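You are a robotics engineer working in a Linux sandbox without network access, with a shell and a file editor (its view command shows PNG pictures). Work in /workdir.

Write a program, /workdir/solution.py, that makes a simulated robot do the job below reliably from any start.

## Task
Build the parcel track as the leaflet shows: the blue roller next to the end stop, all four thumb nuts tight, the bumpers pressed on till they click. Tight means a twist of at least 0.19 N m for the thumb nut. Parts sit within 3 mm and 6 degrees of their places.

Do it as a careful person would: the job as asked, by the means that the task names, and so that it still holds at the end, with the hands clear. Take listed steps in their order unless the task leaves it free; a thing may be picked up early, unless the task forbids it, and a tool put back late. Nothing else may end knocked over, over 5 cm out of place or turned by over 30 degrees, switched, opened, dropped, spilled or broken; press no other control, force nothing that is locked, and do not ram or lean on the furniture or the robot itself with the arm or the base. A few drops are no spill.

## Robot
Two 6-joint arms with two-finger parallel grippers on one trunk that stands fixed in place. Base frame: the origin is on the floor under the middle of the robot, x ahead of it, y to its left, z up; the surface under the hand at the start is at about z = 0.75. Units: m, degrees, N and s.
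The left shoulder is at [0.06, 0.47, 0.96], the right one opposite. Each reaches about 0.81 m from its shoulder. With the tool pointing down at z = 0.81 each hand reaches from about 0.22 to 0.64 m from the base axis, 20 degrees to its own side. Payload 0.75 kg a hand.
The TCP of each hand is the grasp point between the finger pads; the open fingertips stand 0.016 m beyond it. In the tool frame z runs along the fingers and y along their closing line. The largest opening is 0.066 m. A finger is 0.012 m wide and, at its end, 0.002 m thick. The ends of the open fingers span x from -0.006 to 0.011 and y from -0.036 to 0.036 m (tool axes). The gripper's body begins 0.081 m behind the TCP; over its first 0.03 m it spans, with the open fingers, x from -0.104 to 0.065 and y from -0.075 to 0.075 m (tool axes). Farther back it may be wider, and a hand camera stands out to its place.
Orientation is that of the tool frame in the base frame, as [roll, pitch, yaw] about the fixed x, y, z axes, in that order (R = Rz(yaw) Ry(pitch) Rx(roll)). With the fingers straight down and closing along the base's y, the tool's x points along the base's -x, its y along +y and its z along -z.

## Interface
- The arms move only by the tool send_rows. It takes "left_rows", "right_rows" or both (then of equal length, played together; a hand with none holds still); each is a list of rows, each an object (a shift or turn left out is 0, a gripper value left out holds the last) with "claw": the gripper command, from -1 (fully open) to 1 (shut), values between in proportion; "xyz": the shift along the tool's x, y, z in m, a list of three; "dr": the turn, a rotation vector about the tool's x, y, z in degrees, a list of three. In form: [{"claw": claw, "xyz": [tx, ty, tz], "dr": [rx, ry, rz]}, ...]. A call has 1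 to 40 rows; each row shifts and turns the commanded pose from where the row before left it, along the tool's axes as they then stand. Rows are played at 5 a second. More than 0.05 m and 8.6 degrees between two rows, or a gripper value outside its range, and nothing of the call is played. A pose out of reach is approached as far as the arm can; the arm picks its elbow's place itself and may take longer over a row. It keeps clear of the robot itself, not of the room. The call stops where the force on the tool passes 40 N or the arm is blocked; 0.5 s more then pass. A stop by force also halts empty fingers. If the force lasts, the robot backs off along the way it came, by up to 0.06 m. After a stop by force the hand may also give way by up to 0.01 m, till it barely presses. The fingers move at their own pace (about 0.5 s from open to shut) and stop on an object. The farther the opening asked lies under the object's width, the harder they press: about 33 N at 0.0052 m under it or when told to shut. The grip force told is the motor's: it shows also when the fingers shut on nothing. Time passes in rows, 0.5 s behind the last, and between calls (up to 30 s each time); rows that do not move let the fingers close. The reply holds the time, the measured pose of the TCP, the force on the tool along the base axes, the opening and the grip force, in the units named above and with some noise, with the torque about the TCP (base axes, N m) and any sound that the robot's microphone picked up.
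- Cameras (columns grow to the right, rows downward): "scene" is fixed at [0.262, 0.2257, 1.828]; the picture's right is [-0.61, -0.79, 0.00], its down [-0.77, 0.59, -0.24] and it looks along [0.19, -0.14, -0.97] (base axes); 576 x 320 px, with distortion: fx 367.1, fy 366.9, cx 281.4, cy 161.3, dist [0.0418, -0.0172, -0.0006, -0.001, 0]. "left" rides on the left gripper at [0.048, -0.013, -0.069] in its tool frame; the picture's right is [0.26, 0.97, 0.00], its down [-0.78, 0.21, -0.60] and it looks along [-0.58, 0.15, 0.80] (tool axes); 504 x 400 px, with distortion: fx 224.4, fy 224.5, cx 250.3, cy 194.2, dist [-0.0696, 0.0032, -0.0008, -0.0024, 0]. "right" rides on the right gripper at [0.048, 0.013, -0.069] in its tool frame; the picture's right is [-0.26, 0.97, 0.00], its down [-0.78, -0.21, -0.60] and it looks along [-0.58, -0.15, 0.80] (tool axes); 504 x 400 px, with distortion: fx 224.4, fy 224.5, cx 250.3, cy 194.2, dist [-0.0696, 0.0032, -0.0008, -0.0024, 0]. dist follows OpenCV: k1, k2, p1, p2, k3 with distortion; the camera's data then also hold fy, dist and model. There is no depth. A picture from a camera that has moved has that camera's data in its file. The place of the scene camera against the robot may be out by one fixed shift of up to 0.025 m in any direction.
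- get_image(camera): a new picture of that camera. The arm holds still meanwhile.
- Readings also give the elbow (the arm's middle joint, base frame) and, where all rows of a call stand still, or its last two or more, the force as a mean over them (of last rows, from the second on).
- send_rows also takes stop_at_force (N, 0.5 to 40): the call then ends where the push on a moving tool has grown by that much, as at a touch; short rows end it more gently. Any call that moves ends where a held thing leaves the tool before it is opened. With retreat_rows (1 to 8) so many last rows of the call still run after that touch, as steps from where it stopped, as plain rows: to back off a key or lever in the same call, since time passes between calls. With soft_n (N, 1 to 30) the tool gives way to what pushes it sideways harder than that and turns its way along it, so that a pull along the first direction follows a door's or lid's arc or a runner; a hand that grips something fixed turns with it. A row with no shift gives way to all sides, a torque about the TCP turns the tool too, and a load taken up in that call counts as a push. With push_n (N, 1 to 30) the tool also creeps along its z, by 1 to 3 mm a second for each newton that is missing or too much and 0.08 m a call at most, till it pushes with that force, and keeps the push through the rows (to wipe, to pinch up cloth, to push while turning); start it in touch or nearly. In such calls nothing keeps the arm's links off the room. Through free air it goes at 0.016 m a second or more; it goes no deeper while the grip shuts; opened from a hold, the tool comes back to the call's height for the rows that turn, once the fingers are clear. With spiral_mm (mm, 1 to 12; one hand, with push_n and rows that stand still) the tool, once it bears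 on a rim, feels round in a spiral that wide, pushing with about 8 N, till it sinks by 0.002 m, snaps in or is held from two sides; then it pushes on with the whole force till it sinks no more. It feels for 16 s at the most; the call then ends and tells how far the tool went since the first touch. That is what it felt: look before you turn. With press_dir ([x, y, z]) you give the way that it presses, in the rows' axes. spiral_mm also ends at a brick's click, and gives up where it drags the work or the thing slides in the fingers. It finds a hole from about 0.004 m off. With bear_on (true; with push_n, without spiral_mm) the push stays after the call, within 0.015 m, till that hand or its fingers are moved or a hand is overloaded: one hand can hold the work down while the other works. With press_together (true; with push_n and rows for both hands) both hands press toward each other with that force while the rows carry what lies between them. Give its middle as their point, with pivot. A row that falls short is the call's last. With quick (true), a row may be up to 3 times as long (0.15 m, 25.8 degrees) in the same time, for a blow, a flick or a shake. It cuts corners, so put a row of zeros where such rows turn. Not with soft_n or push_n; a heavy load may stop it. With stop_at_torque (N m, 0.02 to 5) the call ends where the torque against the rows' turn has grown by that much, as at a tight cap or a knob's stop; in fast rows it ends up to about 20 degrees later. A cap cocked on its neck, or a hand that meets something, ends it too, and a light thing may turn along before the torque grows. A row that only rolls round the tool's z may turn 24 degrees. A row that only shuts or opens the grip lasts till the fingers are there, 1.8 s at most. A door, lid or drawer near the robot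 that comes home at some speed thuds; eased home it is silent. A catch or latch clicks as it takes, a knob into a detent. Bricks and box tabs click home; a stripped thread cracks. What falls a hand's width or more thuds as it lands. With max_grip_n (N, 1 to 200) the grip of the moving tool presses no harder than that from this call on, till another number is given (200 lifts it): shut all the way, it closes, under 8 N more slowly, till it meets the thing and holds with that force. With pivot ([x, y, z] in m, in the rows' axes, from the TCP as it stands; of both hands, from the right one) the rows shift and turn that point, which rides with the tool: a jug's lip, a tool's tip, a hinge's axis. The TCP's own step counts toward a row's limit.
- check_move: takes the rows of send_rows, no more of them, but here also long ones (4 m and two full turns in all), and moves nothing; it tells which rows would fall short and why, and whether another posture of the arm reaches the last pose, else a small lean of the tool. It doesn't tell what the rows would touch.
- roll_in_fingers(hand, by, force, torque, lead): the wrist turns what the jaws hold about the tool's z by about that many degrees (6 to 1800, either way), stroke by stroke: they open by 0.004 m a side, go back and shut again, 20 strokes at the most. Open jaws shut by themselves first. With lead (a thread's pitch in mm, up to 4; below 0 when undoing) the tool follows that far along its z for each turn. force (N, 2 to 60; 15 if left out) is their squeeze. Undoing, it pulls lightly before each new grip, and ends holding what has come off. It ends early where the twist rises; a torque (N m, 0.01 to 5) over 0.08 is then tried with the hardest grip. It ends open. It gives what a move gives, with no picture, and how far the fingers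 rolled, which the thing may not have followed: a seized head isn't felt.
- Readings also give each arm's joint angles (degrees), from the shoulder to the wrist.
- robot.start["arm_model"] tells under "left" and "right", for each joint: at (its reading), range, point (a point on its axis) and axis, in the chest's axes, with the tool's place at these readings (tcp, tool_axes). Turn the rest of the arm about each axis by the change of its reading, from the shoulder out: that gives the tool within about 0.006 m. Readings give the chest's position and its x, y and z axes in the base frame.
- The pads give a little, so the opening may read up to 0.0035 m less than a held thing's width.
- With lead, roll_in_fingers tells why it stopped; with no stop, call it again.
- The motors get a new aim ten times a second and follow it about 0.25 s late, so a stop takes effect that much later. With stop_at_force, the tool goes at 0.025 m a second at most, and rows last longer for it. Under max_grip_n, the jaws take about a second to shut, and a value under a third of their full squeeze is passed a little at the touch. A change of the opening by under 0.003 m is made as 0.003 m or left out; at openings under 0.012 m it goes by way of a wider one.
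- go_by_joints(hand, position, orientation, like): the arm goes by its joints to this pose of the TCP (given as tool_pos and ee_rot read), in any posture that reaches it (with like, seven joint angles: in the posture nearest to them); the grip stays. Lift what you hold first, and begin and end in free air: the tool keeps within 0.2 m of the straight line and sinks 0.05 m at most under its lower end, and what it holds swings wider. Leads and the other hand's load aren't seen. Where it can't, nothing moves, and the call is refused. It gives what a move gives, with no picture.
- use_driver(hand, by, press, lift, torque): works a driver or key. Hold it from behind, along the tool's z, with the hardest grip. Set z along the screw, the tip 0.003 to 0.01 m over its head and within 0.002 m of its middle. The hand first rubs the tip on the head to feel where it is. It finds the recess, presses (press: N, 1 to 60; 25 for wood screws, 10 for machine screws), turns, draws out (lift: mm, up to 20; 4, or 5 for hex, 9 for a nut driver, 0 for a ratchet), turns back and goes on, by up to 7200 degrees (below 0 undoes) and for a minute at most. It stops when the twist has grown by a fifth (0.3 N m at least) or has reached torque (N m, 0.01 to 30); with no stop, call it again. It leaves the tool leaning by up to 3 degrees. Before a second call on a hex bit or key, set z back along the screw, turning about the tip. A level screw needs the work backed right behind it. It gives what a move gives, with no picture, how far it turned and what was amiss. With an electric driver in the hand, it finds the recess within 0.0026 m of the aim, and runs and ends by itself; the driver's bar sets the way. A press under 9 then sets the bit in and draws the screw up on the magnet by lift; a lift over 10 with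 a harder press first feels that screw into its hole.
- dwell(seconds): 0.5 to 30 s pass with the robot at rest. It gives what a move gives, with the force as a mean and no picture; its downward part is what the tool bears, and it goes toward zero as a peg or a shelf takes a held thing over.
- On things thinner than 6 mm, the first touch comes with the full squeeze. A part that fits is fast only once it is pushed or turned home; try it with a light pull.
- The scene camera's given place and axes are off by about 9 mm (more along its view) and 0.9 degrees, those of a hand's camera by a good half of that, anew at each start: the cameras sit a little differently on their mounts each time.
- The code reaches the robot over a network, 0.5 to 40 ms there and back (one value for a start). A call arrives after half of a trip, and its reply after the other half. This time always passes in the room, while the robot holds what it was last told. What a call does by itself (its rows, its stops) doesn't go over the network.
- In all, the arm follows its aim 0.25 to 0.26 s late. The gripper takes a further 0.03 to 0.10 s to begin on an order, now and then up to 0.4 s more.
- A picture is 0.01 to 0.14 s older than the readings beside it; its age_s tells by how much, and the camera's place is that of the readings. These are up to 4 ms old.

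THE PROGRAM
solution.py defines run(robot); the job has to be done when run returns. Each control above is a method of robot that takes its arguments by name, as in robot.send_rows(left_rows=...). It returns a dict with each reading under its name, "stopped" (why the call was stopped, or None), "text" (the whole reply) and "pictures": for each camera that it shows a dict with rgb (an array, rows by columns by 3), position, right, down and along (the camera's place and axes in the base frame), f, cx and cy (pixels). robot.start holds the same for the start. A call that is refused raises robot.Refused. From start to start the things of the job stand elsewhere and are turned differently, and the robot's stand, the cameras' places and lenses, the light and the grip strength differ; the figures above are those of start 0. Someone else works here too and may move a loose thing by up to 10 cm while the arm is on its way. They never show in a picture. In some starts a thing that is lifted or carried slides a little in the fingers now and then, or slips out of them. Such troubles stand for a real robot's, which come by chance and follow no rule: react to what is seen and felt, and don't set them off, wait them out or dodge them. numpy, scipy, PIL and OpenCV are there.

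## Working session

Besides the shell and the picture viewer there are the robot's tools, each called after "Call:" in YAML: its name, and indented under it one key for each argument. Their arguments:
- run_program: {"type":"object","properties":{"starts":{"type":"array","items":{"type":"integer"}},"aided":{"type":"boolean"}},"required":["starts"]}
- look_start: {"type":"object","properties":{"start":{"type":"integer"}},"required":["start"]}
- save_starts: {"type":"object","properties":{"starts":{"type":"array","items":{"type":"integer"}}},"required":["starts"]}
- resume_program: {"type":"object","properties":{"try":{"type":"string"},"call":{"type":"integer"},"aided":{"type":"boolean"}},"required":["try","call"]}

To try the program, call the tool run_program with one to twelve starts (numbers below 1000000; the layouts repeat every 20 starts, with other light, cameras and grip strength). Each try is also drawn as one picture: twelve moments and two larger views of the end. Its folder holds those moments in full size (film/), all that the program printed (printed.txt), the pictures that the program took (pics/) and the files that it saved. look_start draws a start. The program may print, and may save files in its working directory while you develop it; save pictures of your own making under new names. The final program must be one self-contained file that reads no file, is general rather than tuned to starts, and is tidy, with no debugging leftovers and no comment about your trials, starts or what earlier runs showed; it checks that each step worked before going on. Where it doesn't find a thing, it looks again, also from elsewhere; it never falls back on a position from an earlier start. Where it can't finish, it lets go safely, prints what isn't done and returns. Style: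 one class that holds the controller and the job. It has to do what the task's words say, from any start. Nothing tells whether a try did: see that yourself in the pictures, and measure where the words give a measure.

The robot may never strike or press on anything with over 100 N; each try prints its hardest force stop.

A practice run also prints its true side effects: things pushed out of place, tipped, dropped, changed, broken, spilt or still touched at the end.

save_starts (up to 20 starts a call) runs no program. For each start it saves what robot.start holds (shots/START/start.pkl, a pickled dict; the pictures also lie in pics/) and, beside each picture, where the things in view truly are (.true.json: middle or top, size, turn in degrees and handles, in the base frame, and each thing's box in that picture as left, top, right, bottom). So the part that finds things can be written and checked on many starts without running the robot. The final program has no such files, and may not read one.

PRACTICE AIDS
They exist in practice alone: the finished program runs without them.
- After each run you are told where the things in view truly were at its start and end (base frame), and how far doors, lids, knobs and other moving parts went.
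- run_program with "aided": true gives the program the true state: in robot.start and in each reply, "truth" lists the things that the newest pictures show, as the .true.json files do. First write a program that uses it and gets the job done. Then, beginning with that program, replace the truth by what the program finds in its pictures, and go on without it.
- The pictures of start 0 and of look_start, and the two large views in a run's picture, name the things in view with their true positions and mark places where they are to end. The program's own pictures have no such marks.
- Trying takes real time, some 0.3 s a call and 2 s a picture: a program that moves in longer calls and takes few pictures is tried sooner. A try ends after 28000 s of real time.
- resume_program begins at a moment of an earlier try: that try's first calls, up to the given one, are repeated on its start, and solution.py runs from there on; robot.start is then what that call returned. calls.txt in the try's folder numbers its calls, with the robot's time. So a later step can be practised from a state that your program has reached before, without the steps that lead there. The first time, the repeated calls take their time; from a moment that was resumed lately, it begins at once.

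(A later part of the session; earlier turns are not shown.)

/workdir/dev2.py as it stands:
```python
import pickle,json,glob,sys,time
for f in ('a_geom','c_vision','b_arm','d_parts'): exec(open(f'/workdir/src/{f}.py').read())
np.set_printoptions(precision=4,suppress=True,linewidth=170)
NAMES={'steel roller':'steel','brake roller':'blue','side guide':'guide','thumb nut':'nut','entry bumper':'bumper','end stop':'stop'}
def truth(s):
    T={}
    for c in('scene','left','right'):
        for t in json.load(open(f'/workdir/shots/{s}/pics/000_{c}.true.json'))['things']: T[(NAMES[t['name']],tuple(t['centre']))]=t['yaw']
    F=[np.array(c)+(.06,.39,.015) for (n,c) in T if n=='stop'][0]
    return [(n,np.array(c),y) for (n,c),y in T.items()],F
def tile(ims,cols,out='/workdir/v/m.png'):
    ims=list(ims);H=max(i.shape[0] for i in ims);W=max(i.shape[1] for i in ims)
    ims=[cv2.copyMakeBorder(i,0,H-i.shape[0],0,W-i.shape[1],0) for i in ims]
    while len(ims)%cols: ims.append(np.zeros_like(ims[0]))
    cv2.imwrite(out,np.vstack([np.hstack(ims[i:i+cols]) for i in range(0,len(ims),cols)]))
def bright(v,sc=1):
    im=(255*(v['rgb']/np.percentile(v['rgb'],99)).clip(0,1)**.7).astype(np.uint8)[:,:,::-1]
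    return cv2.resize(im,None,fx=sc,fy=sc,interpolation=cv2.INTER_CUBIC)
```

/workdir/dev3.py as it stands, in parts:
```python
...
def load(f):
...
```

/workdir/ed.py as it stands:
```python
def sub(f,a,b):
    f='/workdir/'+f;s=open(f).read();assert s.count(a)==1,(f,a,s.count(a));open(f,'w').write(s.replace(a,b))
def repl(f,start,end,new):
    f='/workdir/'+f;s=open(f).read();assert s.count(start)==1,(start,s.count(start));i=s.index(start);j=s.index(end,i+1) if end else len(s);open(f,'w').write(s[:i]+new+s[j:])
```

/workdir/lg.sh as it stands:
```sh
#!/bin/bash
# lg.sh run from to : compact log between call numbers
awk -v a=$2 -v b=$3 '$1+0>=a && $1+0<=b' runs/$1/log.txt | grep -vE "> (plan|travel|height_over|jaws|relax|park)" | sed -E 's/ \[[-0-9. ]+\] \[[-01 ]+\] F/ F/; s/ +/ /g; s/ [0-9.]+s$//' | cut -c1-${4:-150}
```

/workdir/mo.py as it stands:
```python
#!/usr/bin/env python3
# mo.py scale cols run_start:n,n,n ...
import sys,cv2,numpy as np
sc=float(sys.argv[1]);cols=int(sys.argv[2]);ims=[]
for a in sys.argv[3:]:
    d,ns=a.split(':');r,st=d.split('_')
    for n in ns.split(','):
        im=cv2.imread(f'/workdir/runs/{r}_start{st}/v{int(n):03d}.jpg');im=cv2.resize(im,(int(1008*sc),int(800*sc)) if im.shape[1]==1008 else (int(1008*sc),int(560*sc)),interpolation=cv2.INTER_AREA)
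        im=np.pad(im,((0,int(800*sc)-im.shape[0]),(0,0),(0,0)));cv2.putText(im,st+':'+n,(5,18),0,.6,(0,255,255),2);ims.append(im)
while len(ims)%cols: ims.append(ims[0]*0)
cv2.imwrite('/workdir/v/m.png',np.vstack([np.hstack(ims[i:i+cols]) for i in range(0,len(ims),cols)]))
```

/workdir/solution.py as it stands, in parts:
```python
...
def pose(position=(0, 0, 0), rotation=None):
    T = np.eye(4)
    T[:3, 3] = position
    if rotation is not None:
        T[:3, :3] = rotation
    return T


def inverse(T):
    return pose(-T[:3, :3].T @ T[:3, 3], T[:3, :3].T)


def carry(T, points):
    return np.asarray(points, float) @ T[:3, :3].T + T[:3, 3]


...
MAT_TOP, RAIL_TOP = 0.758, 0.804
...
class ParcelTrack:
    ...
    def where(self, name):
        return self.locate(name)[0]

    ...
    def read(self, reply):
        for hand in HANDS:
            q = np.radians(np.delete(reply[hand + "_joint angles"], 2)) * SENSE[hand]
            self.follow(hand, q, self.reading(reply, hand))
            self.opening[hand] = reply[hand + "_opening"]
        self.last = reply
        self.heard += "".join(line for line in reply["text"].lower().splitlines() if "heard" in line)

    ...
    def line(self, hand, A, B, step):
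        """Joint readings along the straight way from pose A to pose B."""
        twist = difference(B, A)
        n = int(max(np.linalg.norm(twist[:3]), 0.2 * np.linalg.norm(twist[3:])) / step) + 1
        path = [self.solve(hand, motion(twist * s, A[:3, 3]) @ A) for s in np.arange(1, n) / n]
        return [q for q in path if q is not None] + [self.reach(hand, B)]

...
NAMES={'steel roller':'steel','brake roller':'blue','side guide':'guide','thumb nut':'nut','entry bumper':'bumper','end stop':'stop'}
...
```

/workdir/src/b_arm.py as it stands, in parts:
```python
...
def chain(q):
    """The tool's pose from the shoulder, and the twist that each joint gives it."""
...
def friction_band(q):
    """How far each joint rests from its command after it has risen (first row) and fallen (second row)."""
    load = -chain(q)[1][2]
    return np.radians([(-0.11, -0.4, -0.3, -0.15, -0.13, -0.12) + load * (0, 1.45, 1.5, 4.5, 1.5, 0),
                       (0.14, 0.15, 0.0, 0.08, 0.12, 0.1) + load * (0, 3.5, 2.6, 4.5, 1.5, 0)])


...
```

View /workdir/v/m.png

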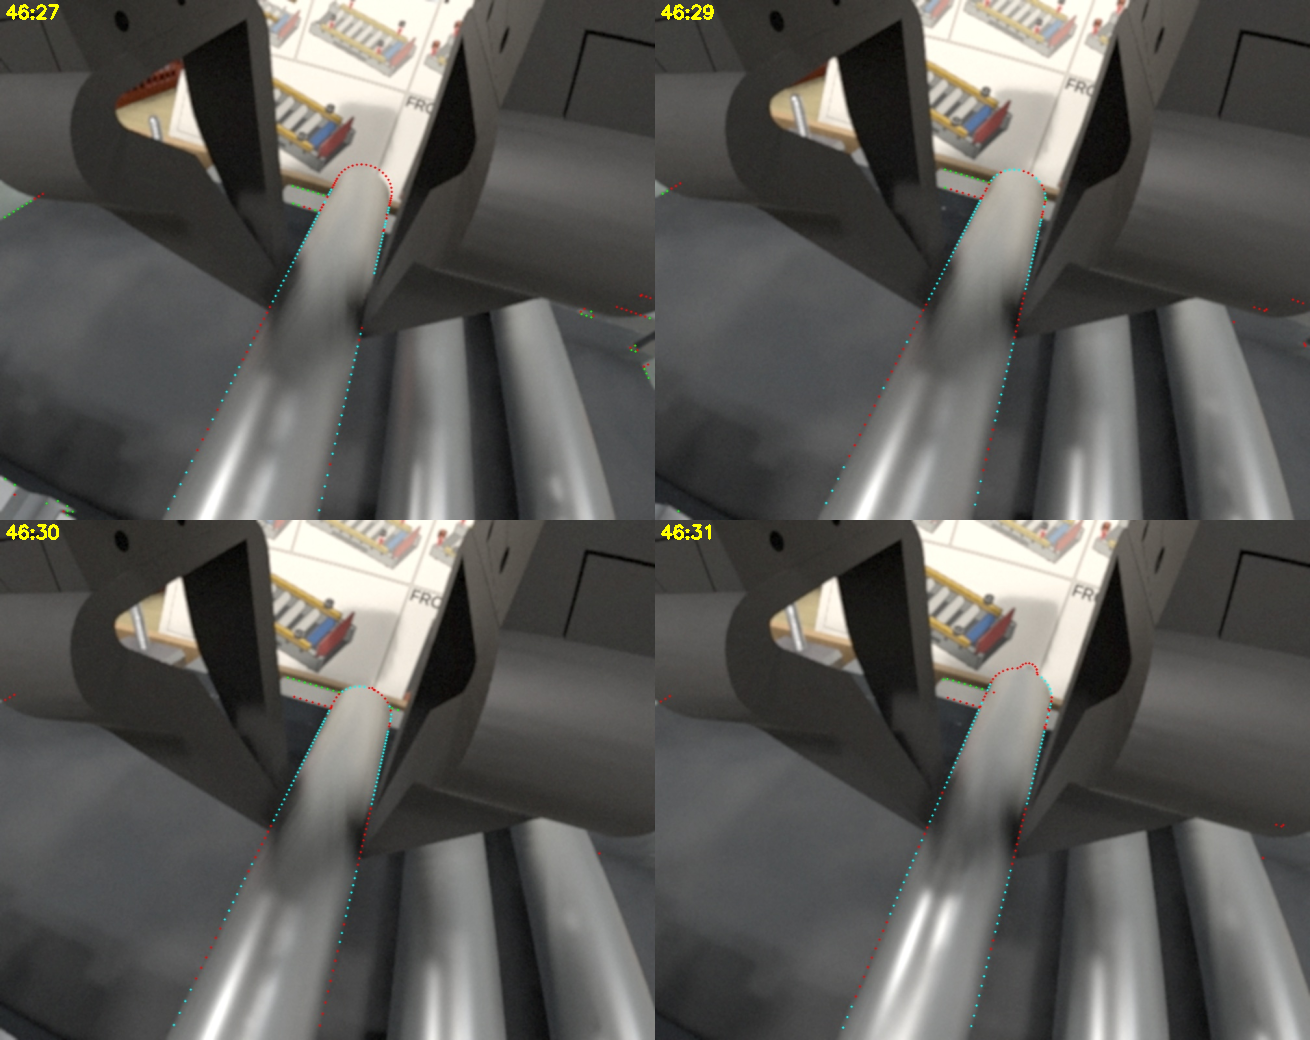

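```bash
cd /workdir && python3 - <<'EOF'
import pickle,numpy as np
np.set_printoptions(precision=2,suppress=True,linewidth=190)
S=pickle.load(open('runs/021_start46/sends.pkl','rb'));M=pickle.load(open('runs/021_start46/moves.pkl','rb'))
M={tuple(m[4]):m for m in M}
for s in S:
    if 79<=s['call']<=100:
        m=M[tuple(s['q'])];D=np.degrees
        print(s['call'],'want',D(m[2]-m[1]),'daim',D(s['aims'][-1]-s['a0']),'got',D(s['q']-s['q0']),'aim-q',D(s['aims'][-1]-s['q']))
print(D(s['q']))
EOF
```

```text
79 want [ -36.03   28.49  -59.09   14.93   17.4  -136.51] daim [ -36.21   29.67  -58.36   15.16   16.87 -136.64] got [ -36.13   28.42  -58.9    14.94   17.28 -136.45] aim-q [-0.06 -0.52 -0.33  0.11 -0.05 -0.06]
81 want [ 0.34  1.76 -1.42 -0.72  0.54  0.14] daim [ 0.58  1.69 -2.02 -0.93  0.78  0.  ] got [ 0.41  1.93 -1.63 -0.81  0.79  0.16] aim-q [ 0.08 -0.73 -0.77 -0.03 -0.08 -0.2 ]
83 want [ 0.27  0.97 -2.09 -0.06  0.88  0.36] daim [ 0.31  1.08 -2.23  0.    1.04  0.73] got [ 0.17  0.95 -2.03 -0.1   1.12  0.33] aim-q [ 0.23 -0.61 -0.98  0.07 -0.15  0.25]
84 want [ 0.1   0.01 -0.07  0.04 -0.25  0.03] daim [ 0.03  0.   -0.02  0.   -0.28  0.  ] got [-0.    0.01 -0.01 -0.   -0.01 -0.  ] aim-q [ 0.26 -0.61 -0.99  0.07 -0.43  0.25]
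85 want [ 0.1   0.01 -0.05  0.04 -0.24  0.03] daim [ 0.03  0.   -0.02  0.   -0.07  0.  ] got [-0.01  0.01 -0.01 -0.   -0.01 -0.01] aim-q [ 0.3  -0.62 -0.99  0.08 -0.49  0.25]
86 want [ 0.11 -0.   -0.04  0.04 -0.23  0.03] daim [ 0.03  0.    0.    0.   -0.07  0.  ] got [-0.01  0.04 -0.06 -0.    0.02 -0.  ] aim-q [ 0.34 -0.66 -0.93  0.08 -0.58  0.26]
87 want [ 0.12 -0.04  0.02  0.04 -0.25  0.03] daim [ 0.04 -1.78  0.    0.   -0.07  0.  ] got [-0.12 -0.01 -0.12 -0.25 -0.33  0.06] aim-q [ 0.49 -2.43 -0.82  0.33 -0.32  0.2 ]
88 want [ 0.23 -0.03  0.14  0.3   0.08 -0.02] daim [ 0.07 -0.01  0.76  0.12  0.35  0.  ] got [ 0.01 -0.02 -0.02  0.15  0.19  0.02] aim-q [ 0.55 -2.42 -0.03  0.3  -0.16  0.18]
90 want [ 0.23  0.07 -0.02  0.09 -0.   -0.  ] daim [0.09 1.87 0.   0.   0.   0.  ] got [ 0.13  0.42 -0.02  0.15  0.32  0.21] aim-q [ 0.5  -0.97 -0.04  0.12 -0.48 -0.03]
91 want [ 0.1  -0.35 -0.   -0.07 -0.32 -0.22] daim [ 0.03 -1.84  0.    0.   -0.23 -0.28] got [-0.03 -0.06  0.09 -0.09 -0.27 -0.59] aim-q [ 0.56 -2.74 -0.13  0.21 -0.44  0.28]
92 want [ 0.13 -0.28 -0.09  0.02 -0.05  0.37] daim [ 0.04 -0.09 -0.9   0.    0.    0.37] got [-0.03 -0.03 -0.47 -0.26  0.28  0.29] aim-q [ 0.63 -2.79 -0.57  0.47 -0.72  0.36]
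93 want [ 0.16 -0.25  0.37  0.28 -0.33  0.09] daim [ 0.05 -0.08  0.85  0.01 -0.02  0.  ] got [-0.12 -0.05  0.07  0.26 -0.1   0.15] aim-q [ 0.79 -2.82  0.21  0.21 -0.64  0.21]
94 want [ 0.28 -0.2   0.31  0.02 -0.23 -0.07] daim [ 0.08 -0.06  0.09  0.   -0.07  0.  ] got [ 0.01 -0.04  0.07  0.01 -0.08  0.16] aim-q [ 0.87 -2.85  0.24  0.2  -0.63  0.05]
95 want [ 0.27 -0.17  0.24  0.01 -0.15 -0.23] daim [ 0.08 -0.05  0.07  0.   -0.05 -0.25] got [ 0.03 -0.05  0.06 -0.06 -0.02  0.08] aim-q [ 0.92 -2.85  0.25  0.27 -0.66 -0.28]
96 want [ 0.24 -0.05  0.24  0.07 -0.27 -0.3 ] daim [ 0.07  0.03  0.11  0.   -0.17 -0.09] got [-0.01 -0.01 -0.03 -0.03 -0.   -0.25] aim-q [ 1.   -2.8   0.39  0.3  -0.82 -0.11]
97 want [ 0.25 -0.04  0.26  0.1  -0.26 -0.05] daim [ 0.08 -0.01  0.08  0.   -0.08  0.  ] got [ 0.01 -0.04  0.03  0.    0.    0.  ] aim-q [ 1.07 -2.78  0.44  0.3  -0.9  -0.12]
98 want [ 0.24 -0.    0.24  0.1  -0.26 -0.05] daim [ 0.07  0.    0.07  0.   -0.08  0.  ] got [ 0.02 -0.04  0.29  0.01 -0.3   0.17] aim-q [ 1.12 -2.74  0.22  0.29 -0.68 -0.29]
99 want [ 0.22  0.04 -0.05  0.09  0.04 -0.22] daim [ 0.07  1.92 -0.96  0.    0.   -0.02] got [-0.02  0.07 -0.11 -0.03  0.01 -0.41] aim-q [ 1.21 -0.89 -0.63  0.32 -0.69  0.1 ]
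100 want [ 0.24 -0.03  0.06  0.12  0.03  0.18] daim [ 0.07 -1.93  0.96  0.03  0.    0.36] got [ 0.02  0.01  0.1  -0.07 -0.1   0.22] aim-q [ 1.26 -2.82  0.22  0.42 -0.59  0.24]
[-40.74  56.78  45.5   -2.88  67.1  -43.24]
```

```bash
cd /workdir && for a in "44 250 329" "50 240 335"; do set -- $a; echo == $1; grep -E "^($2|$(($2-1))) .*plan [0-9]" runs/021_start$1/log.txt | cut -c1-120; ./lg.sh 021_start$1 $2 $3 130 | grep -E " v[0-9]+ .*(guide)|height_over|BELI|op " | awk '{ if ($3=="height_over") printf " h=%s", $4; else printf "\n%s", $0}' | cut -c1-140 | sed 's/ far [0-9.]*//' | head -24; echo; grep "frame \[" runs/021_start$1/log.txt; done; ./mo.py 0.5 3 021_44:$(grep -oE "^(260|265|329) .* v[0-9]+" runs/021_start44/log.txt | grep -oE "[0-9]+$" | uniq | paste -sd,) 021_50:$(grep -E "^(25[0-9]|26[0-9]|335) .* v[0-9]+" runs/021_start50/log.txt | grep -oE " v[0-9]+" | tr -d ' v' | uniq | tail -3 | paste -sd,)
```

```text
== 44
249 441   plan 1.5 grasp [-24.   0.  12.] tool z [ 0.   -0.17 -0.98] q [-56.  37.  91. -10.  42.  40.]
249 441   plan 1.6 grasp [-24.   0.  12.] tool z [-0.    0.17 -0.98] q [ 60.  44.  79.   4.  48. -33.]

251 446 v069 l guide 2 ok 0.92 177 [-0.6 -0.8 0.3|-0.2 -0.1 0.2] [-1.6 3.2 0.1]
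255 452 op 0.0143 25.6 F [4.6, -6.5, 0.4] [0.03, 0.19, 0.05] at [0.3153 0.0473 0.7778]
258 457 v070 l guide 2 ok 0.69 119 [0.2 0.3 0.3|-0.0 -0.1 0.1] [-0.8 4.6 1.3]
260 459 v071 l guide 2 ok 0.79 128 [-0.3 3.0 1.6|0.4 -1.0 0.1] SHIFTED [-1.2 8.1 2.4]
265 463 v072 l guide 2 ok 0.80 137 [-0.1 1.5 0.3|-0.1 0.0 -0.0] [-0.7 9.7 2.7]
270 468 v073 l guide 2 ok 0.85 140 [-0.0 0.1 -0.3|0.9 -0.1 -0.0] [-1.3 9.1 2.2] h=21.6
274 473 v074 l guide 2 ok 0.83 135 [0.1 0.2 -0.5|0.8 -0.2 0.0] [-0.7 9.7 2.1] h=21.2
278 477 v075 l guide 2 ok 0.82 131 [0.0 0.2 -0.2|0.6 -0.1 0.0] [-1.4 10. 2.1] h=21.3
282 482 v076 l guide 2 ok 0.79 130 [0.0 -0.0 -0.3|0.9 -0.1 -0.0] [-0.5 10.6 2.1] h=21.4
287 487 v077 l guide 2 ok 0.75 118 [-0.0 0.2 -0.2|0.8 0.0 -0.0] [-1.2 9.7 2.4] h=21.7
291 492 v078 l guide 2 ok 0.79 124 [0.0 0.1 -0.3|0.9 -0.0 -0.1] [-1.4 9.9 2. ] h=21.3
295 496 v079 l guide 2 ok 0.80 123 [0.0 0.1 -0.3|0.8 -0.1 0.0] [-1.2 10.4 2.2] h=21.4
300 501 v080 l guide 2 ok 0.84 130 [0.1 0.1 -0.3|0.6 -0.1 0.0] [-1.5 10.7 2.1] h=21.2
304 506 v081 l guide 2 ok 0.81 132 [0.1 0.1 -0.1|0.3 -0.0 0.0] [-0.8 10.5 2. ] h=21.1
308 510 v082 l guide 2 ok 0.82 133 [0.0 0.2 -0.1|0.5 -0.0 -0.0] [-1.3 11.5 2.2] h=21.3
313 516 v083 l guide 2 ok 0.84 124 [0.1 0.0 -0.3|0.6 -0.0 0.0] [-1.2 10.6 2. ] h=21.1
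318 521 v084 l guide 2 ok 0.85 133 [0.0 0.1 -0.3|0.8 -0.0 0.0] [-0.8 11.2 1.9] h=21.1
322 526 v085 l guide 2 ok 0.79 113 [0.0 0.1 -0.2|0.6 -0.0 -0.0] [-1.2 11. 1.8] h=21.0
328 532 v086 l guide 2 ok 0.76 120 [0.0 0.1 -0.1|0.6 -0.0 0.0] [-1.3 11.8 2. ] h=21.0

329 534 frame [509.3 13.3 804.0|0.0 0.0 0.3]
== 50
239 418   plan 2.1 grasp [-1.  0. 13.] tool z [-0.   -0.34 -0.94] q [-52.  34. 100. -26.  31.  58.]
239 418   plan 8.8 grasp [-68.   0.  13.] tool z [ 0.    0.5  -0.87] q [ 54.  37.  98.  43.  25. -75.]

242 431 v068 l guide 1 ok 1.00 134 [-1.0 0.4 0.7|-0.0 0.0 -0.1] [-2.7 1.6 0.3]
246 437 op 0.0142 33.6 F [0.4, -2.3, 5.3] [0.31, 0.06, -0.06] at [0.3182 0.0526 0.7782]
249 444 v069 l guide 1 ok 0.94 144 [0.1 0.3 0.0|-0.1 -0.2 -0.1] [-3.1 3. 1.6]
251 446 v070 l guide 1 ok 0.92 143 [0.0 0.2 -0.0|-0.0 -0.1 -0.0] [-2.6 3. 1.5]
258 453 v071 l guide 1 ok 0.92 135 [-0.0 0.4 0.1|0.5 0.0 0.0] [-2.2 2.8 1.1] h=10.6
263 458 v072 l guide 1 ok 0.92 136 [-0.0 0.3 0.1|0.7 0.0 -0.0] [-2.9 3.9 1.2] h=10.6
269 464 v073 l guide 1 ok 0.91 134 [0.0 0.2 0.1|0.5 -0.0 -0.0] [-2.4 3.5 1.2] h=10.5
276 472 v074 l guide 1 ok 0.91 131 [0.0 0.2 0.2|0.8 -0.0 -0.0] [-2.9 3.3 1.1] h=10.4
281 478 v075 l guide 1 ok 0.92 135 [-0.0 0.2 0.1|0.4 -0.0 0.0] [-2.9 4.1 1.1] h=10.7
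282 480 BELIEVE left [-0.1 -0.5 1.9 0.3 -0.1 -0.3]
284 483 BELIEVE left [ 0.1 0.4 -1.7 -0.2 -0.1 0. ]
290 490 v076 l guide 1 ok 0.92 130 [-0.0 0.2 0.1|-0.1 -0.0 0.0] [-2.9 3.9 1.1] h=11.0
295 495 v077 l guide 1 ok 0.93 141 [0.0 0.1 0.2|0.9 -0.0 -0.0] [-2.3 4.5 1.2] h=10.6
301 502 v078 l guide 1 ok 0.93 146 [0.0 0.2 0.0|0.6 -0.0 0.0] [-2.3 4. 1.1] h=10.6
306 507 v079 l guide 1 ok 0.89 136 [-0.0 0.3 0.1|0.2 0.0 0.0] [-2.6 5.3 1.1] h=11.3
311 513 v080 l guide 1 ok 0.96 139 [0.0 0.3 0.1|0.6 -0.0 0.0] [-2.5 4.8 0.9] h=10.6
316 518 v081 l guide 1 ok 0.95 139 [-0.0 0.3 0.1|0.7 -0.0 0.0] [-2.6 5.5 0.8] h=10.5
322 525 v082 l guide 1 ok 0.92 133 [-0.0 0.3 0.1|0.3 -0.0 0.0] [-3.1 5.4 0.9] h=10.7
329 533 v083 l guide 1 ok 0.92 134 [0.0 0.1 0.2|0.4 -0.0 -0.0] [-2.8 5.5 1. ] h=10.5
334 539 v084 l guide 1 ok 0.92 132 [0.0 0.1 0.2|0.7 -0.0 -0.0] [-3.3 6. 0.7] h=10.4

335 541 frame [457.1 59.7 803.9|0.0 -0.0 -0.1]
```

View /workdir/v/m.png

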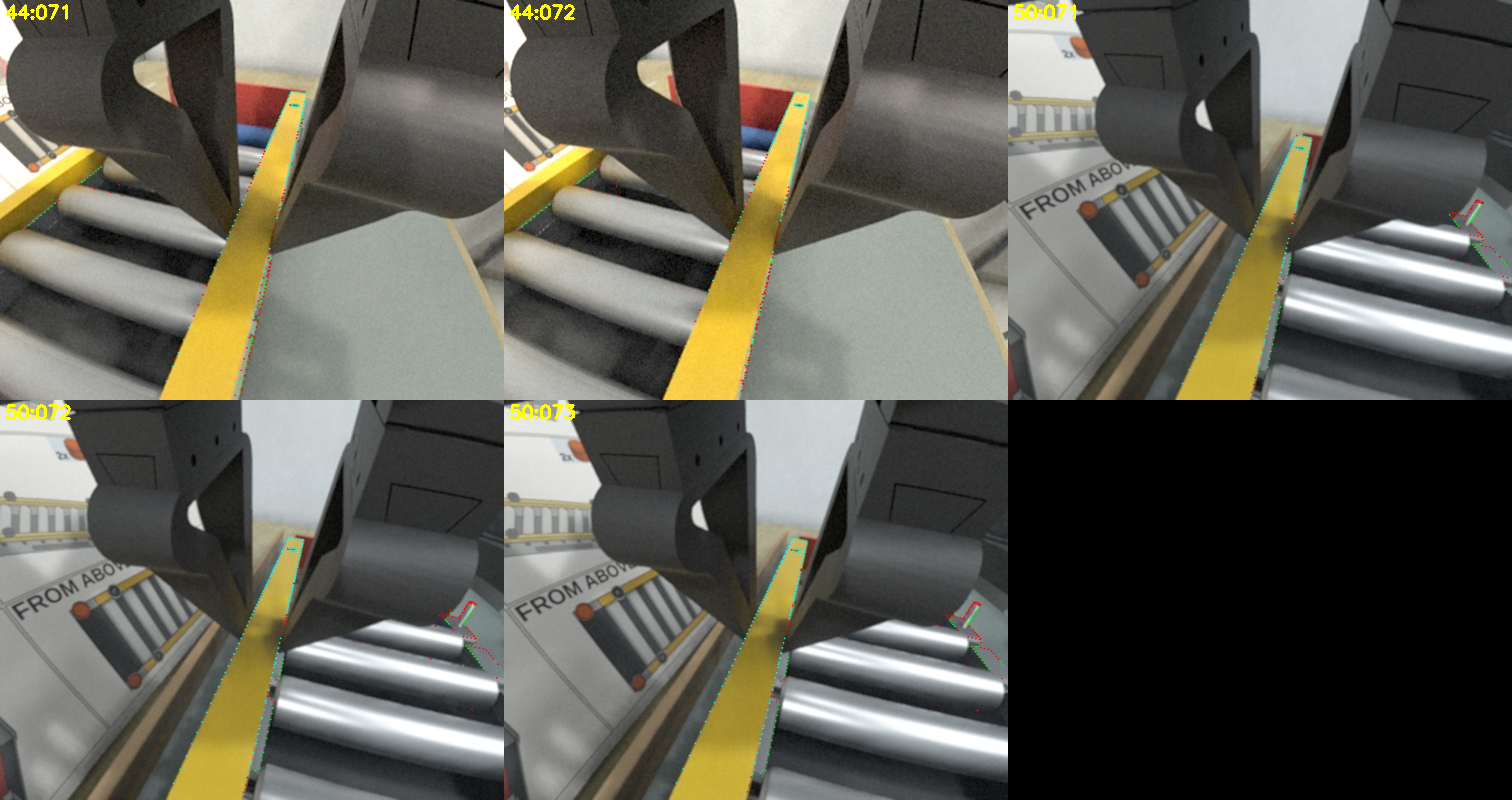

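```bash
cd /workdir && cat dev3.py | head -40; cat > t47.py <<'EOF'
# true in-hand pose through a hold: true centre (gauge-corrected) in the estimated tool frame, and true tilt
import sys,glob,pickle,os
exec(open('/workdir/solution.py').read())
class S(ParcelTrack):
    def __init__(s): pass
def load(f):
    d=pickle.load(open(f,'rb'));s=S();s.__dict__.update(d['state']);s.cov=d['cov'].astype(float);s.bodies=d['bodies'];return s,d
if __name__=='__main__':
  for r in sorted(glob.glob('runs/%s_start*'%sys.argv[1])):
    if sys.argv[2:] and r.split('start')[1] not in sys.argv[2:]: continue
    F=None;prev=None;line=[]
    for f in sorted(glob.glob(r+'/v*.pkl')):
        s,d=load(f)
        for t in d['truth']:
            if t['name']=='track frame': F=pose((*t['centre'][:2],RAIL_TOP))
        for h,n in s.held.items():
            if n and F is not None and d['eye']==h:
                k=s.bodies[n]['kind'];p=s.where(n)[:3,3];G=s.where('frame')@inverse(F)
                c=[t for t in d['truth'] if NAMES.get(t['name'])==k]
                if not c: continue
                t=min(c,key=lambda t:np.linalg.norm(np.array(t['centre'])-p));P=carry(G,t['centre'])
                if np.linalg.norm(P-p)>.03: continue
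                e=s.where(n)[:3,0]@(p-P)*1e3 if k not in('nut','bumper') else np.linalg.norm((p-P)[:2])*1e3
                tl=abs(t['tilt']-(90 if k in('steel','blue') else 0))
                if (h,n)!=prev: line.append('\n' *(len(line)%3==0 and 0)+' %s%s v%s:'%(n[:2],h[0],f[-7:-4]));prev=(h,n);cnt=0
                cnt+=1
                if cnt<=4: line.append('%.0f%s'%(e,'/%d'%tl if tl>1 else ''))
    print(r[-2:],' '.join(line))
EOF
python3 t47.py 021
```

```text
# rebuild the controller state of a dumped picture, offline
import pickle,json,glob,sys,time,os
src=''.join(open(f'/workdir/src/{f}.py').read() for f in ('a_geom','c_vision','b_arm','d_parts','e_core','f_job'))
for f in sorted(glob.glob('/workdir/src/g_*.py')): src+=open(f).read()
exec(src)
from dev2 import tile,bright,NAMES
np.set_printoptions(precision=4,suppress=True,linewidth=170)
def mmdeg(d): return '[%s|%s]'%(' '.join('%.1f'%(x*1e3) for x in d[:3]),' '.join('%.1f'%np.degrees(x) for x in d[3:]))
def load(f):
    d=pickle.load(open(f,'rb'));s=ParcelTrack.__new__(ParcelTrack)
    s.__dict__.update(d['state']);s.cov=d['cov'].astype(float);s.bodies=d['bodies'];s.bench=bench_solids();s.truth=d['truth']
    for k,b in s.bodies.items():
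        if k=='frame': b['solids']=frame_solids()
        elif 'kind' in b: b['solids']=KINDS[b['kind']]['solids']
    class R:
        def get_image(_,camera): return dict(pictures={camera:d['raw']})
    s.robot=R();v=s.picture(d['eye']);return s,v
def overlay(v,fit,im=None,sc=2):
    if im is None: im=bright(v,sc)
    for p,g in zip(fit.get('pixels',[]),fit.get('good',[])): cv2.circle(im,tuple(np.round(((p+.5)*sc-.5)*16).astype(int)),16,(255,255,0) if g else (0,0,255),-1,cv2.LINE_AA,4)
    return im
def plot(x,ys,title='',W=380,H=230,vl=(),yr=None,cols=((0,0,255),(0,150,0),(255,0,0),(0,0,0),(200,0,200),(0,160,200))):
    im=np.full((H,W,3),255,np.uint8);ys=np.atleast_2d(ys);lo,hi=yr or (np.nanmin(ys),np.nanmax(ys));x=np.asarray(x)
    X=lambda a:(np.asarray(a)-x.min())/np.ptp(x)*(W-1);Y=lambda a:H-5-(a-lo)/(hi-lo+1e-12)*(H-25)
    for a in vl: cv2.line(im,(int(X(a)),0),(int(X(a)),H),(190,190,190))
    for y,c in zip(ys,cols): cv2.polylines(im,[np.round(np.c_[X(x),Y(y)]*16).astype(np.int32)],False,c,1,cv2.LINE_AA,4)
    cv2.putText(im,'%s  y %.3g..%.3g'%(title,lo,hi),(3,13),0,.42,(0,0,0));cv2.rectangle(im,(0,0),(W-1,H-1),(0,0,0));return im
41 
42 
44 
45 
46 
47 
48 
50 
52 
53 
55 
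56 
```

```bash
cd /workdir && python3 - <<'EOF'
from ed import *
sub('t47.py',"F=None;prev","F=pose((*FR[int(r.split('start')[1])%20],RAIL_TOP))@pose((.001,.0005,0));prev")
sub('t47.py',"if __name__","FR={k:v for ks,v in (((0,16),(.56,.06)),((1,3),(.56,-.09)),((2,11),(.61,-.04)),((5,),(.61,.01)),((13,15),(.61,.06)),((4,9),(.51,.01)),((6,14,17,18,19),(.51,.06)),((8,),(.51,-.04)),((7,12),(.46,-.04)),((10,),(.46,.06))) for k in ks}\nif __name__")
EOF
python3 - <<'EOF'
import pickle
d=pickle.load(open('/workdir/runs/021_start41/v091.pkl','rb'));print([(t['name'],t['centre'],t.get('tilt')) for t in d['truth']][:20])
EOF
python3 t47.py 021
```

```text
[('steel roller', [0.562, -0.09, 0.796], 90), ('steel roller', [0.56, 0.002, 0.796], 90), ('steel roller', [0.563, -0.135, 0.796], 90), ('steel roller', [0.563, -0.044, 0.796], 90), ('steel roller', [0.563, -0.181, 0.796], 90), ('steel roller', [0.563, 0.048, 0.796], 90), ('brake roller', [0.561, -0.228, 0.796], 90), ('end stop', [0.561, -0.272, 0.809], 0), ('side guide', [0.637, -0.091, 0.811], 0), ('side guide', [0.485, -0.089, 0.811], 0), ('entry bumper', [0.616, -0.35, 0.769], 0), ('thumb nut', [0.531, -0.35, 0.767], 0), ('thumb nut', [0.531, -0.412, 0.767], 0), ('entry bumper', [0.616, -0.412, 0.769], 0), ('thumb nut', [0.631, -0.208, 0.849], 17), ('thumb nut', [0.427, -0.443, 0.767], 0)]
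41  stl v018: 0 -0 0  stl v023: 4 2 2  stl v028: 2 1 1  stl v033: 0  str v035: 2 -0 0 -0  stl v041: -2  str v043: 1 0 1  stl v048: -1  str v050: 2 0 0  bll v055: -1  blr v057: 1 0 0/7 -0/2  str v074: -1 -1 -1  gul v079: -1/40  gur v081: 2 1 1  gur v086: 1 0 1  nur v091: 2/17
42  stl v018: 2 0 0  stl v023: 1 -0 0  stl v028: 1 -0 -0  stl v033: 1  str v035: 2 0 0 -0  stl v041: 1  str v043: 2 -0 -0  stl v048: -0  str v050: 3 0 0 1/7  bll v058: -0  blr v060: 3 -1 0/7 -0  str v066: -1 -1 -2/4  gul v071: -1/31  gur v073: 1 1 1  gur v078: 2 2 2  nur v083: 2 1 3
44  stl v018: 0 -0 -0  stl v023: -0 -0 0  stl v028: 1 1 1 -0  stl v034: 1 -0 1  stl v040: 2 0 0  stl v046: 1 -0 1  bll v051: -1  blr v053: 2 -0 -1  str v058: 0 0 0  gul v063: -2 -2 -2 -2/2  gul v070: -2 -2 -6 -6
45  stl v018: 0 -0 -0  stl v023: 0 -1 1/3 -1  stl v029: 1 -1 -1  stl v034: 2 1 0  stl v039: -1  str v041: 4 -0 0/4 -0/4  stl v050: -2  str v052: 3 -0 -0/3 1  bll v058: -2  blr v060: 2 -1 -0  str v065: 3 2 3/2 3/2  gur v074: 3/30  gul v076: -0 -0 -1  gul v081: -4 -4 -5 -4  nur v092: 3 2  nur v105: 1 2  nur v118: 2  nul v121: 0 1/2  nur v135: 4  nul v138: 3 2  bur v151: 4  bul v154: 2 2/3 2/2 1/4
46  stl v017: 2 1 1  stl v022: 2 1 1  stl v027: 3 3 -3 -2
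47 
48  stl v018: 2 -0 1  stl v023: 2 -0 0  stl v028: 0 -1 -1/3 -0  stl v034: -2 -2 -1/3 -2  stl v040: 4 2 1  stl v045: -1  str v047: 1 -0 -0  bll v052: 0  blr v054: 0 -0 0/7 -1  str v060: 2 1 1  gur v065: 3 1 2  gur v070: 0 0 -1  nur v075: 3 2  nur v088: 2 1  nur v101: 1  nul v104: 2 2  nur v119: 1  nul v122: 3 2  bur v135: 1  bul v138: 2 1 2  bur v143: 2  bul v146: 3 1/2 2/2
50  stl v018: -3 0 0  stl v023: -2 -0 -0  stl v029: -1 -2 -1  stl v035: -1 -1/2 -2 -1  stl v042: 1 1 -0  stl v048: -1 -1 -1  bll v053: -0  blr v055: 2 -0 -0 -0/3  str v062: 2 2 2/3 3/3  gul v069: -3 -3 -3 -4
52  stl v018: 1  str v020: 0 0 0/4 0  stl v026: -1 -2 -1  stl v031: 4 0/2 -0/2  stl v037: 4 2 1  stl v043: 1 0 0
53  stl v018: 1 -0 -0  stl v023: -2 -1 0/3 -0  stl v029: 0/4 -1 -0  stl v034: 2 0 1  stl v039: 1 0 -0  stl v044: -1  str v046: 4 -0 -0  bll v051: -0  blr v053: 4 -0 0/3 -1  str v060: 1 -0 1  gur v065: 2/30  gul v067: -1 -1 -0
55  stl v018: -1 -0 0/3 0  stl v024: -0 -1 -1 -0  stl v030: -1 -0 -0  stl v035: 1 1 1  stl v040: -1 -0 -0  stl v045: -3  str v047: 4 1 1/3 0  bll v056: -2  blr v058: 3 -1 0/4 -0  str v065: 2 2 2  gur v070: 0/30  gul v072: -1 -1 -1 -1  gul v078: -1 -2 -2 -2  nur v085: 3 3/4  nur v099: 2 0
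56  stl v018: 1 -1 -0/3 -0  stl v024: 2 1 1  stl v029: 1 1 1  stl v034: 2 0 1  stl v039: 2 1 0  stl v044: 1 1 0  bll v049: -3  blr v051: 1 -0 -0  str v056: 2 1 0  gul v061: -3/41  gur v063: 2 1 0 1  gul v069: -2 -2 -3 -3  nur v075: 2 2  nur v090: 2 1
```

```bash
cd /workdir && for d in runs/01[5-9]_* runs/021_*; do [ -f $d/log.txt ] && grep -hE "TEXT" $d/log.txt | sed -E 's/^[0-9]+ [0-9]+ +TEXT //; s/[-0-9.]+/#/g' | cut -c1-330; done | sort | uniq -c | sort -rn | head -12; grep -n "BELIEVE" runs/021_start{45,50}/log.txt | awk '$2>20' | cut -c1-120; python3 - <<'EOF'
import pickle,numpy as np
np.set_printoptions(precision=2,suppress=True,linewidth=190)
S=pickle.load(open('runs/021_start41/sends.pkl','rb'));D=np.degrees
for s in S:
    if 291<=s['call']<=301 or 424<=s['call']<=427: print(s['call'],'q',D(s['q']).round(1),'min aim2 %.1f'%D(min(a[2] for a in s['aims'])),'aim-q',D(s['aims'][-1]-s['q']))
EOF
```

```text
     62 send_rows ["left hand out of reach, approached as far as the arm can: row # (row #: the arm would meet the robot's body; short by # m and # degrees)"] None
     28 send_rows ["left hand out of reach, approached as far as the arm can: row # (row #: the arm would meet the robot's body; short by # m and # degrees)", 'stops so far: #'] None
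      8 send_rows ['stops so far: #'] None
      3 send_rows ['heard: snap'] None
      1 send_rows ['stops so far: #, the hardest at # N', 'stopped in row # (right hand): the force on the tool passed its limit at # N (the readings are from after the stop); the commanded pose is now the measured one'] stopped in row # (right hand): the force on the tool passed its limit at # N (the readings are from after the stop); 
      1 send_rows ['stops so far: #, the hardest at # N', 'stopped in row # (left hand): the force on the tool passed its limit at # N (the readings are from after the stop); the commanded pose is now the measured one'] stopped in row # (left hand): the force on the tool passed its limit at # N (the readings are from after the stop); th
      1 send_rows ['stops so far: #', 'stopped in row # (left hand): the arm was blocked; the commanded pose is now the measured one'] stopped in row # (left hand): the arm was blocked; the commanded pose is now the measured one
      1 send_rows ['stops so far: #', "stopped in row # (left hand): the arm was blocked (arm near the robot's body); the commanded pose is now the measured one"] stopped in row # (left hand): the arm was blocked (arm near the robot's body); the commanded pose is now the measured one
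      1 send_rows ['stopped in row # (left hand): the held thing left the tool; the commanded pose is now the measured one'] stopped in row # (left hand): the held thing left the tool; the commanded pose is now the measured one
runs/021_start45/log.txt:857:393 696   BELIEVE right [ 0.  -0.2  2.4  0.3 -1.3 -0.6]
runs/021_start45/log.txt:858:394 698   BELIEVE right [ 0.   0.6 -3.5 -0.4  1.7  0.9]
runs/021_start45/log.txt:1703:864 1881   BELIEVE left [-0.1 -4.5 -3.6 -0.1 -2.5  0.7]
runs/021_start50/log.txt:634:282 480   BELIEVE left [-0.1 -0.5  1.9  0.3 -0.1 -0.3]
runs/021_start50/log.txt:637:284 483   BELIEVE left [ 0.1  0.4 -1.7 -0.2 -0.1  0. ]
291 q [23.9 59.7 38.5  5.5 94.  23.3] min aim2 36.9 aim-q [-0.04 -0.28 -1.6  -0.35 -0.37 -0.81]
292 q [23.9 60.  38.3  5.5 93.9 23.5] min aim2 36.8 aim-q [-0.03 -0.47 -1.46  0.   -0.99 -1.51]
293 q [24.  60.4 37.9  5.5 94.  23.5] min aim2 36.8 aim-q [-0.02 -0.84 -1.02  0.11 -1.24 -1.84]
294 q [24.  60.  38.7  5.6 93.4 23.5] min aim2 37.7 aim-q [ 0.03 -2.66 -1.03  0.05 -0.71 -2.2 ]
295 q [23.9 60.1 38.4  5.6 93.7 22.6] min aim2 36.8 aim-q [ 0.11 -2.75 -1.61  0.06 -0.12 -1.65]
296 q [24.  61.1 38.6  5.8 92.6 20.6] min aim2 37.6 aim-q [ 0.07 -0.82 -0.21 -0.09 -1.53  0.07]
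298 q [ 23.4  64.6  28.9   6.6 101.2  21.2] min aim2 27.2 aim-q [-1.16 -0.4  -1.65  0.19  0.46  0.01]
299 q [23.4 63.6 30.5  6.8 99.5 21.1] min aim2 28.1 aim-q [ 0.22 -2.51  0.28  0.05 -0.24  0.02]
300 q [ 23.6  63.5  31.8   6.8 100.1  21.7] min aim2 29.7 aim-q [ 0.04 -0.28 -1.03  0.08  0.03 -0.64]
301 q [23.6 63.8 33.8  6.8 97.2 21.3] min aim2 31.0 aim-q [ 0.01  0.23 -2.06  0.02  0.35 -1.36]
424 q [   3.2   30.1  112.1   48.2   43.  -115.6] min aim2 113.1 aim-q [-0.74 -3.3   1.02 -1.16 -1.47 -0.29]
425 q [   3.    25.6  112.    44.6   45.9 -110.6] min aim2 112.9 aim-q [-0.55 -3.17  0.9  -1.25 -1.31  0.09]
426 q [ 15.8  69.3  14.1  27.9  84.6 -67.1] min aim2 27.0 aim-q [ 0.1  -8.22 14.71 -1.23 -6.45 -3.14]
427 q [ 16.3  63.1  28.8  27.   80.2 -69.4] min aim2 15.5 aim-q [-0.36 -3.83  0.05 -0.77 -2.04 -0.79]
```

```bash
cd /workdir && ./lg.sh 021_start55 538 556 150 | cut -c1-150 | grep -v "^5[0-9]* [0-9]* > " | head -34; ./lg.sh 021_start45 846 864 150 | cut -c1-140| grep -v "frame ok" | head -40
```

```text
538 1032 v097 r frame ok 0.65 19 [0.9 -0.1 1.6|0.0 -0.2 0.0] far 0.7
538 1032 v097 r nut 1 ok 0.71 79 [0.5 -0.7 -0.9|-0.1 -0.3 0.1] far 1.0 [-3.2 -1.8 -0.7]
538 1032 DONE nut 1 {'centre': [0.687, -0.055, 0.827], 'yaw': 150.0, 'tilt': 0, 'foot_top_z': [0.818, 0.836]}
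538 1032 CHECKPOINT 11
538 1032 STEP 12 nut [-0.076 -0.115 0.023] 0
538 1032 spanner right lean 25.0 [-0.0015 0. 0.0125] (np.float64(1.291177079427094), np.float64(-255.0), np.float64(-382.5))
539 1040 drive r 25 [-2.6 1.5 -2.5|0.4 0.3 0.2] F [1.8, 0.0, 2.8]
540 1040 v098 r frame ok 0.56 87 [1.9 1.6 1.2|0.3 -0.0 -0.2] far 1.6
540 1040 v098 r nut 2 ok 0.78 86 [-0.4 0.2 0.1|0.0 0.0 -0.0] far 0.4 [-3. -2.7 0. ]
541 1042 drive r 2 [-1.8 -0.4 -3.5|0.1 0.6 -0.4] F [-3.6, -1.5, 1.6]
542 1042 drive r 1 [-0.4 -1.1 -2.3|-0.2 0.2 -0.2] F [0.5, -0.1, -4.9]
543 1044 drive r 4 [-1.7 -0.1 -0.9|0.0 0.5 0.2] F [-1.1, -0.1, 3.1]
544 1045 drive r 1 [-0.6 -0.5 -0.8|-0.1 0.2 -0.0] F [8.2, 3.2, -5.0]
545 1046 op 0.0248 33.3 F [11.0, 3.3, 0.8] [-0.03, 0.09, 0.08] at [ 0.5769 -0.2029 0.7789]
546 1048 drive r 4 [0.2 0.6 -1.0|0.1 -0.1 0.0] F [1.4, 0.8, -5.3]
547 1053 drive r 21 [-0.4 0.7 0.2|0.2 0.1 -0.2] F [-12.7, -8.2, 0.0]
548 1053 v099 r frame ok 0.77 135 [-0.7 1.3 0.2|0.3 0.2 0.0] far 1.0
548 1053 v099 r nut 2 ok 0.60 66 [0.2 -0.5 -0.2|0.2 -0.1 0.0] far 0.6 [-2.2 -1. -0.3]
549 1056 drive r 3 [-1.6 -1.0 -4.2|-0.2 0.6 -0.0] F [-5.7, -3.3, 1.1]
550 1056 drive r 1 [-0.3 -0.3 -0.7|0.1 0.2 -0.1] F [4.9, 3.2, -3.4]
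551 1056 v100 r frame ok 0.71 144 [-0.4 -0.0 -0.3|0.0 0.1 0.0] far 0.6
551 1056 v100 r nut 2 ok 0.58 66 [0.1 -0.1 0.0|-0.1 -0.1 0.0] far 0.3 [-2.4 -1.6 -0.1]
552 1058 drive r 1 [0.0 -0.4 -5.4|-0.1 -0.1 -0.0] F [9.4, 6.4, 0.6]
553 1059 drive r 2 [0.1 -0.4 -5.5|-0.0 -0.1 0.1] F [-0.7, 0.2, -2.2]
554 1060 drive r 2 [-0.4 -0.3 -0.6|-0.0 -0.0 -0.0] F [-11.8, -7.0, -0.7]
555 1060 TEXT send_rows ['stops so far: 1, the hardest at 40 N', 'stopped in row 4 (right hand): the force on the tool passed its limit at 40 N (the r
555 1062 BELIEVE right [ 0. -0.9 2. 0.1 -1.5 -0.4]
555 1062 FAIL 12 nut the right arm was stopped: stopped in row 4 (right hand): the force on the tool passed its limit at 40 N (the readings are from a
555 1062 Traceback (most recent call last):
555 1062 left offset [ 0.13 -0.18 0.47 -0.55 0.42 0.51 -0. -0. 0. -0. 0.01 0.01] base [1.1 -0.6 -0.3|0.1 -0.2 0.0] mount [2.4 -2.9 -6.6|0.2 0.1 -0.2]
555 1062 right offset [ 0.85 0.28 -0.35 -2.67 1.3 0.2 -0.01 -0.05 -0.01 -0.31 0.01 0.01] base [0.2 -0.6 0.9|0.1 0.2 0.0] mount [-1.7 -4.5 9.4|-0.2 -0.
555 1062 frame [608.5 59.2 803.8|0.1 -0.0 -0.1]
846 1855 drive l 5 [-0.1 -0.0 -0.8|0.0 0.0 0.0] F [-0.4, 0.9, 3.4]
847 1856 op 0.026 23.9 F [0.1, -1.6, 3.1] [0.15, 0.11, 0.11] at [ 0.471 -0.0252 0.7798]
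848 1858 drive l 4 [-0.2 0.6 -0.8|0.4 0.0 -0.2] F [4.8, -7.4, -5.2]
848 1858 > thread left bumper 1 0.017 0.004
848 1858 > line_up left bumper 1 0.017
849 1864 drive l 23 [-0.2 0.7 -0.8|-0.0 0.1 0.1] F [-5.2, 2.2, 1.9]
850 1864 v154 l bumper 1 ok 0.76 81 [0.9 -0.4 -0.2|-1.4 -2.3 -0.0] far 1.6 [ 2.7 -0. 0.7]
851 1866 drive l 2 [0.8 -0.3 3.1|-0.2 -0.5 0.3] F [-13.4, 6.4, -0.2]
852 1867 drive l 1 [0.4 -0.2 1.3|-0.2 -0.2 0.2] F [-14.1, 5.3, 0.1]
853 1867 v155 l bumper 1 ok 0.70 77 [-0.1 0.0 -0.0|-0.2 -0.3 -0.0] far 0.7 [3.4 0.3 0.2]
854 1869 drive l 4 [3.4 -1.2 7.3|-0.4 -0.8 0.3] F [-13.6, 6.4, 3.2]
855 1869 v156 l bumper 1 ok 0.72 71 [-0.1 0.0 -0.0|-0.3 -0.6 -0.0] far 0.4 [2.6 0.2 0.1]
855 1869 height_over 16.4
856 1870 drive l 2 [0.2 -1.0 2.3|-0.1 -0.3 -0.5] F [2.2, -1.1, -5.6]
857 1872 drive l 2 [-0.4 -0.3 -0.4|0.1 0.2 -0.2] F [2.5, -1.1, 2.9]
858 1873 drive l 3 [-0.1 -0.6 -0.3|0.1 0.1 -0.1] F [-4.1, 2.0, 2.4]
859 1873 v157 l bumper 1 ok 0.77 79 [-0.0 0.1 0.1|0.4 0.6 -0.0] far 0.6 [2.7 0.4 1.1]
859 1873 height_over 9.3
859 1873 > press left 10
860 1875 op 0.026 24.3 F [19.3, -8.1, 7.8] [-0.09, -0.01, -0.02] at [0.6848 0.1972 0.829 ]
860 1875 > press left 16
861 1877 op 0.026 23.7 F [9.1, -4.2, 14.3] [-0.3, -0.38, 0.05] at [0.6846 0.1973 0.8279]
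861 1877 > press left 21
862 1878 op 0.026 24.6 F [13.9, -6.0, 18.2] [-0.35, -0.36, 0.05] at [0.684 0.1977 0.8274]
862 1878 > press left 26
863 1880 op 0.0257 24.0 F [19.8, -9.3, 24.3] [-0.14, -0.42, -0.03] at [0.681 0.1993 0.8236]
863 1880 > press left 30
864 1880 TEXT send_rows ['stops so far: 1, the hardest at 40 N', 'stopped in row 3 (left hand): the force on the tool passed its limit at 40
864 1881 BELIEVE left [-0.1 -4.5 -3.6 -0.1 -2.5 0.7]
864 1881 FAIL 15 bumper the left arm was stopped: stopped in row 3 (left hand): the force on the tool passed its limit at 40 N (the readings
864 1881 Traceback (most recent call last):
864 1881 left offset [ 0.82 -0.15 0.38 -2.58 -1.1 -0.06 0.03 -0.02 -0.02 0.38 0.04 0.2 ] base [-0.0 1.2 0.4|-0.2 -0.1 0.0] mount [1.4 -4.2 -
864 1881 right offset [-0.11 0.32 -0.2 0.24 -0.43 2.12 0. 0. 0. 0.01 -0. 0.01] base [0.2 -1.2 1.4|0.1 0.0 -0.0] mount [-3.5 -1.4 6.7|-0.5 0.
864 1881 frame [611.8 11.6 803.9|0.0 -0.0 -0.2]
```

```bash
cd /workdir && cat > t48.py <<'EOF'
import pickle,glob,numpy as np
exec(''.join(open('src/'+f).read() for f in ('a_geom.py','c_vision.py','b_arm.py')))
np.set_printoptions(precision=2,suppress=True,linewidth=190);D=np.degrees
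S=pickle.load(open('runs/021_start55/sends.pkl','rb'))
for s in S:
    if 549<=s['call']<=555: print(s['call'],'q',D(s['q']).round(1),'aim-q',D(s['aims'][-1]-s['q']),'band',D(friction_band(s['q']))[:,1:3].T.ravel(),s['F'])
# does the wrench reading tell aim-q ?
X=[];
for d in glob.glob('runs/021_*/sends.pkl'):
    if '41' in d: continue
    for s in pickle.load(open(d,'rb')):
        J=chain(s['q'])[1];X.append((D(s['aims'][-1]-s['q']),-J.T@np.r_[s['F'],s['T']],-J[2],np.linalg.norm(s['F']),D(s['q'][2]),d[14:16]+s['hand'][0]))
y,t,l=(np.array([x[i] for x in X]) for i in range(3));g=np.array([x[5] for x in X])
for j in range(6):
    A=np.c_[t[:,j],l[:,j],np.ones(len(y))];w=np.ones(len(y))
    for _ in range(5): c=np.linalg.lstsq(A*w[:,None],y[:,j]*w,rcond=None)[0];r=y[:,j]-A@c;w=1/(1+(r/.2)**2)
    print(j,'K %.0f'%(57.3/c[0]),c[1:],'mad %.2f'%(1.48*np.median(abs(r))))
F=np.array([x[3] for x in X]);b=np.array([x[4] for x in X])
for lo,hi in((20,30),(30,35),(35,40),(40,50),(50,70),(70,160)): m=(b>=lo)&(b<hi);print(lo,m.sum(),np.percentile(F[m],[50,90,99,100]))
EOF
python3 t48.py
```

```text
549 q [ 33.   63.9  27.6  26.9  80.1 -73.3] aim-q [ 0.05 -0.59 -0.45  0.19 -0.2  -0.1 ] band [0.51 2.34 0.19 0.86] [-5.7, -3.3, 1.1]
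550 q [ 33.   63.6  27.6  26.9  79.9 -73.3] aim-q [ 0.18 -2.14 -1.45  0.06  0.01 -0.08] band [0.51 2.34 0.2  0.86] [4.9, 3.2, -3.4]
552 q [ 33.   63.7  28.4  26.9  79.  -73.8] aim-q [ 0.01 -0.37 -2.33  0.08  1.11  0.39] band [0.51 2.34 0.2  0.86] [9.4, 6.4, 0.6]
553 q [ 33.   63.7  28.5  26.9  78.9 -74. ] aim-q [ 0.01 -0.31 -2.78  0.07  1.5   0.67] band [0.51 2.34 0.2  0.86] [-0.7, 0.2, -2.2]
554 q [ 33.   63.5  28.   26.9  79.6 -73.5] aim-q [-0.   -0.06 -2.65  0.06  1.13  0.39] band [0.51 2.34 0.2  0.86] [-11.8, -7.0, -0.7]
0 K 746 [0.   0.03] mad 0.15
1 K 237 [-0.08 -0.82] mad 0.80
2 K 332 [-0.94 -0.12] mad 0.37
3 K 241 [-3.7 -0. ] mad 0.21
4 K -2206 [-1.34 -0.05] mad 0.31
5 K 47 [0.   0.01] mad 0.28
20 113 [13.82 16.53 20.18 22.09]
30 386 [14.62 17.64 20.93 30.77]
35 214 [15.76 19.04 23.35 26.51]
40 766 [11.74 18.01 24.18 33.82]
50 818 [ 8.92 16.18 21.3  33.06]
70 966 [ 5.47  9.67 12.89 25.25]
```

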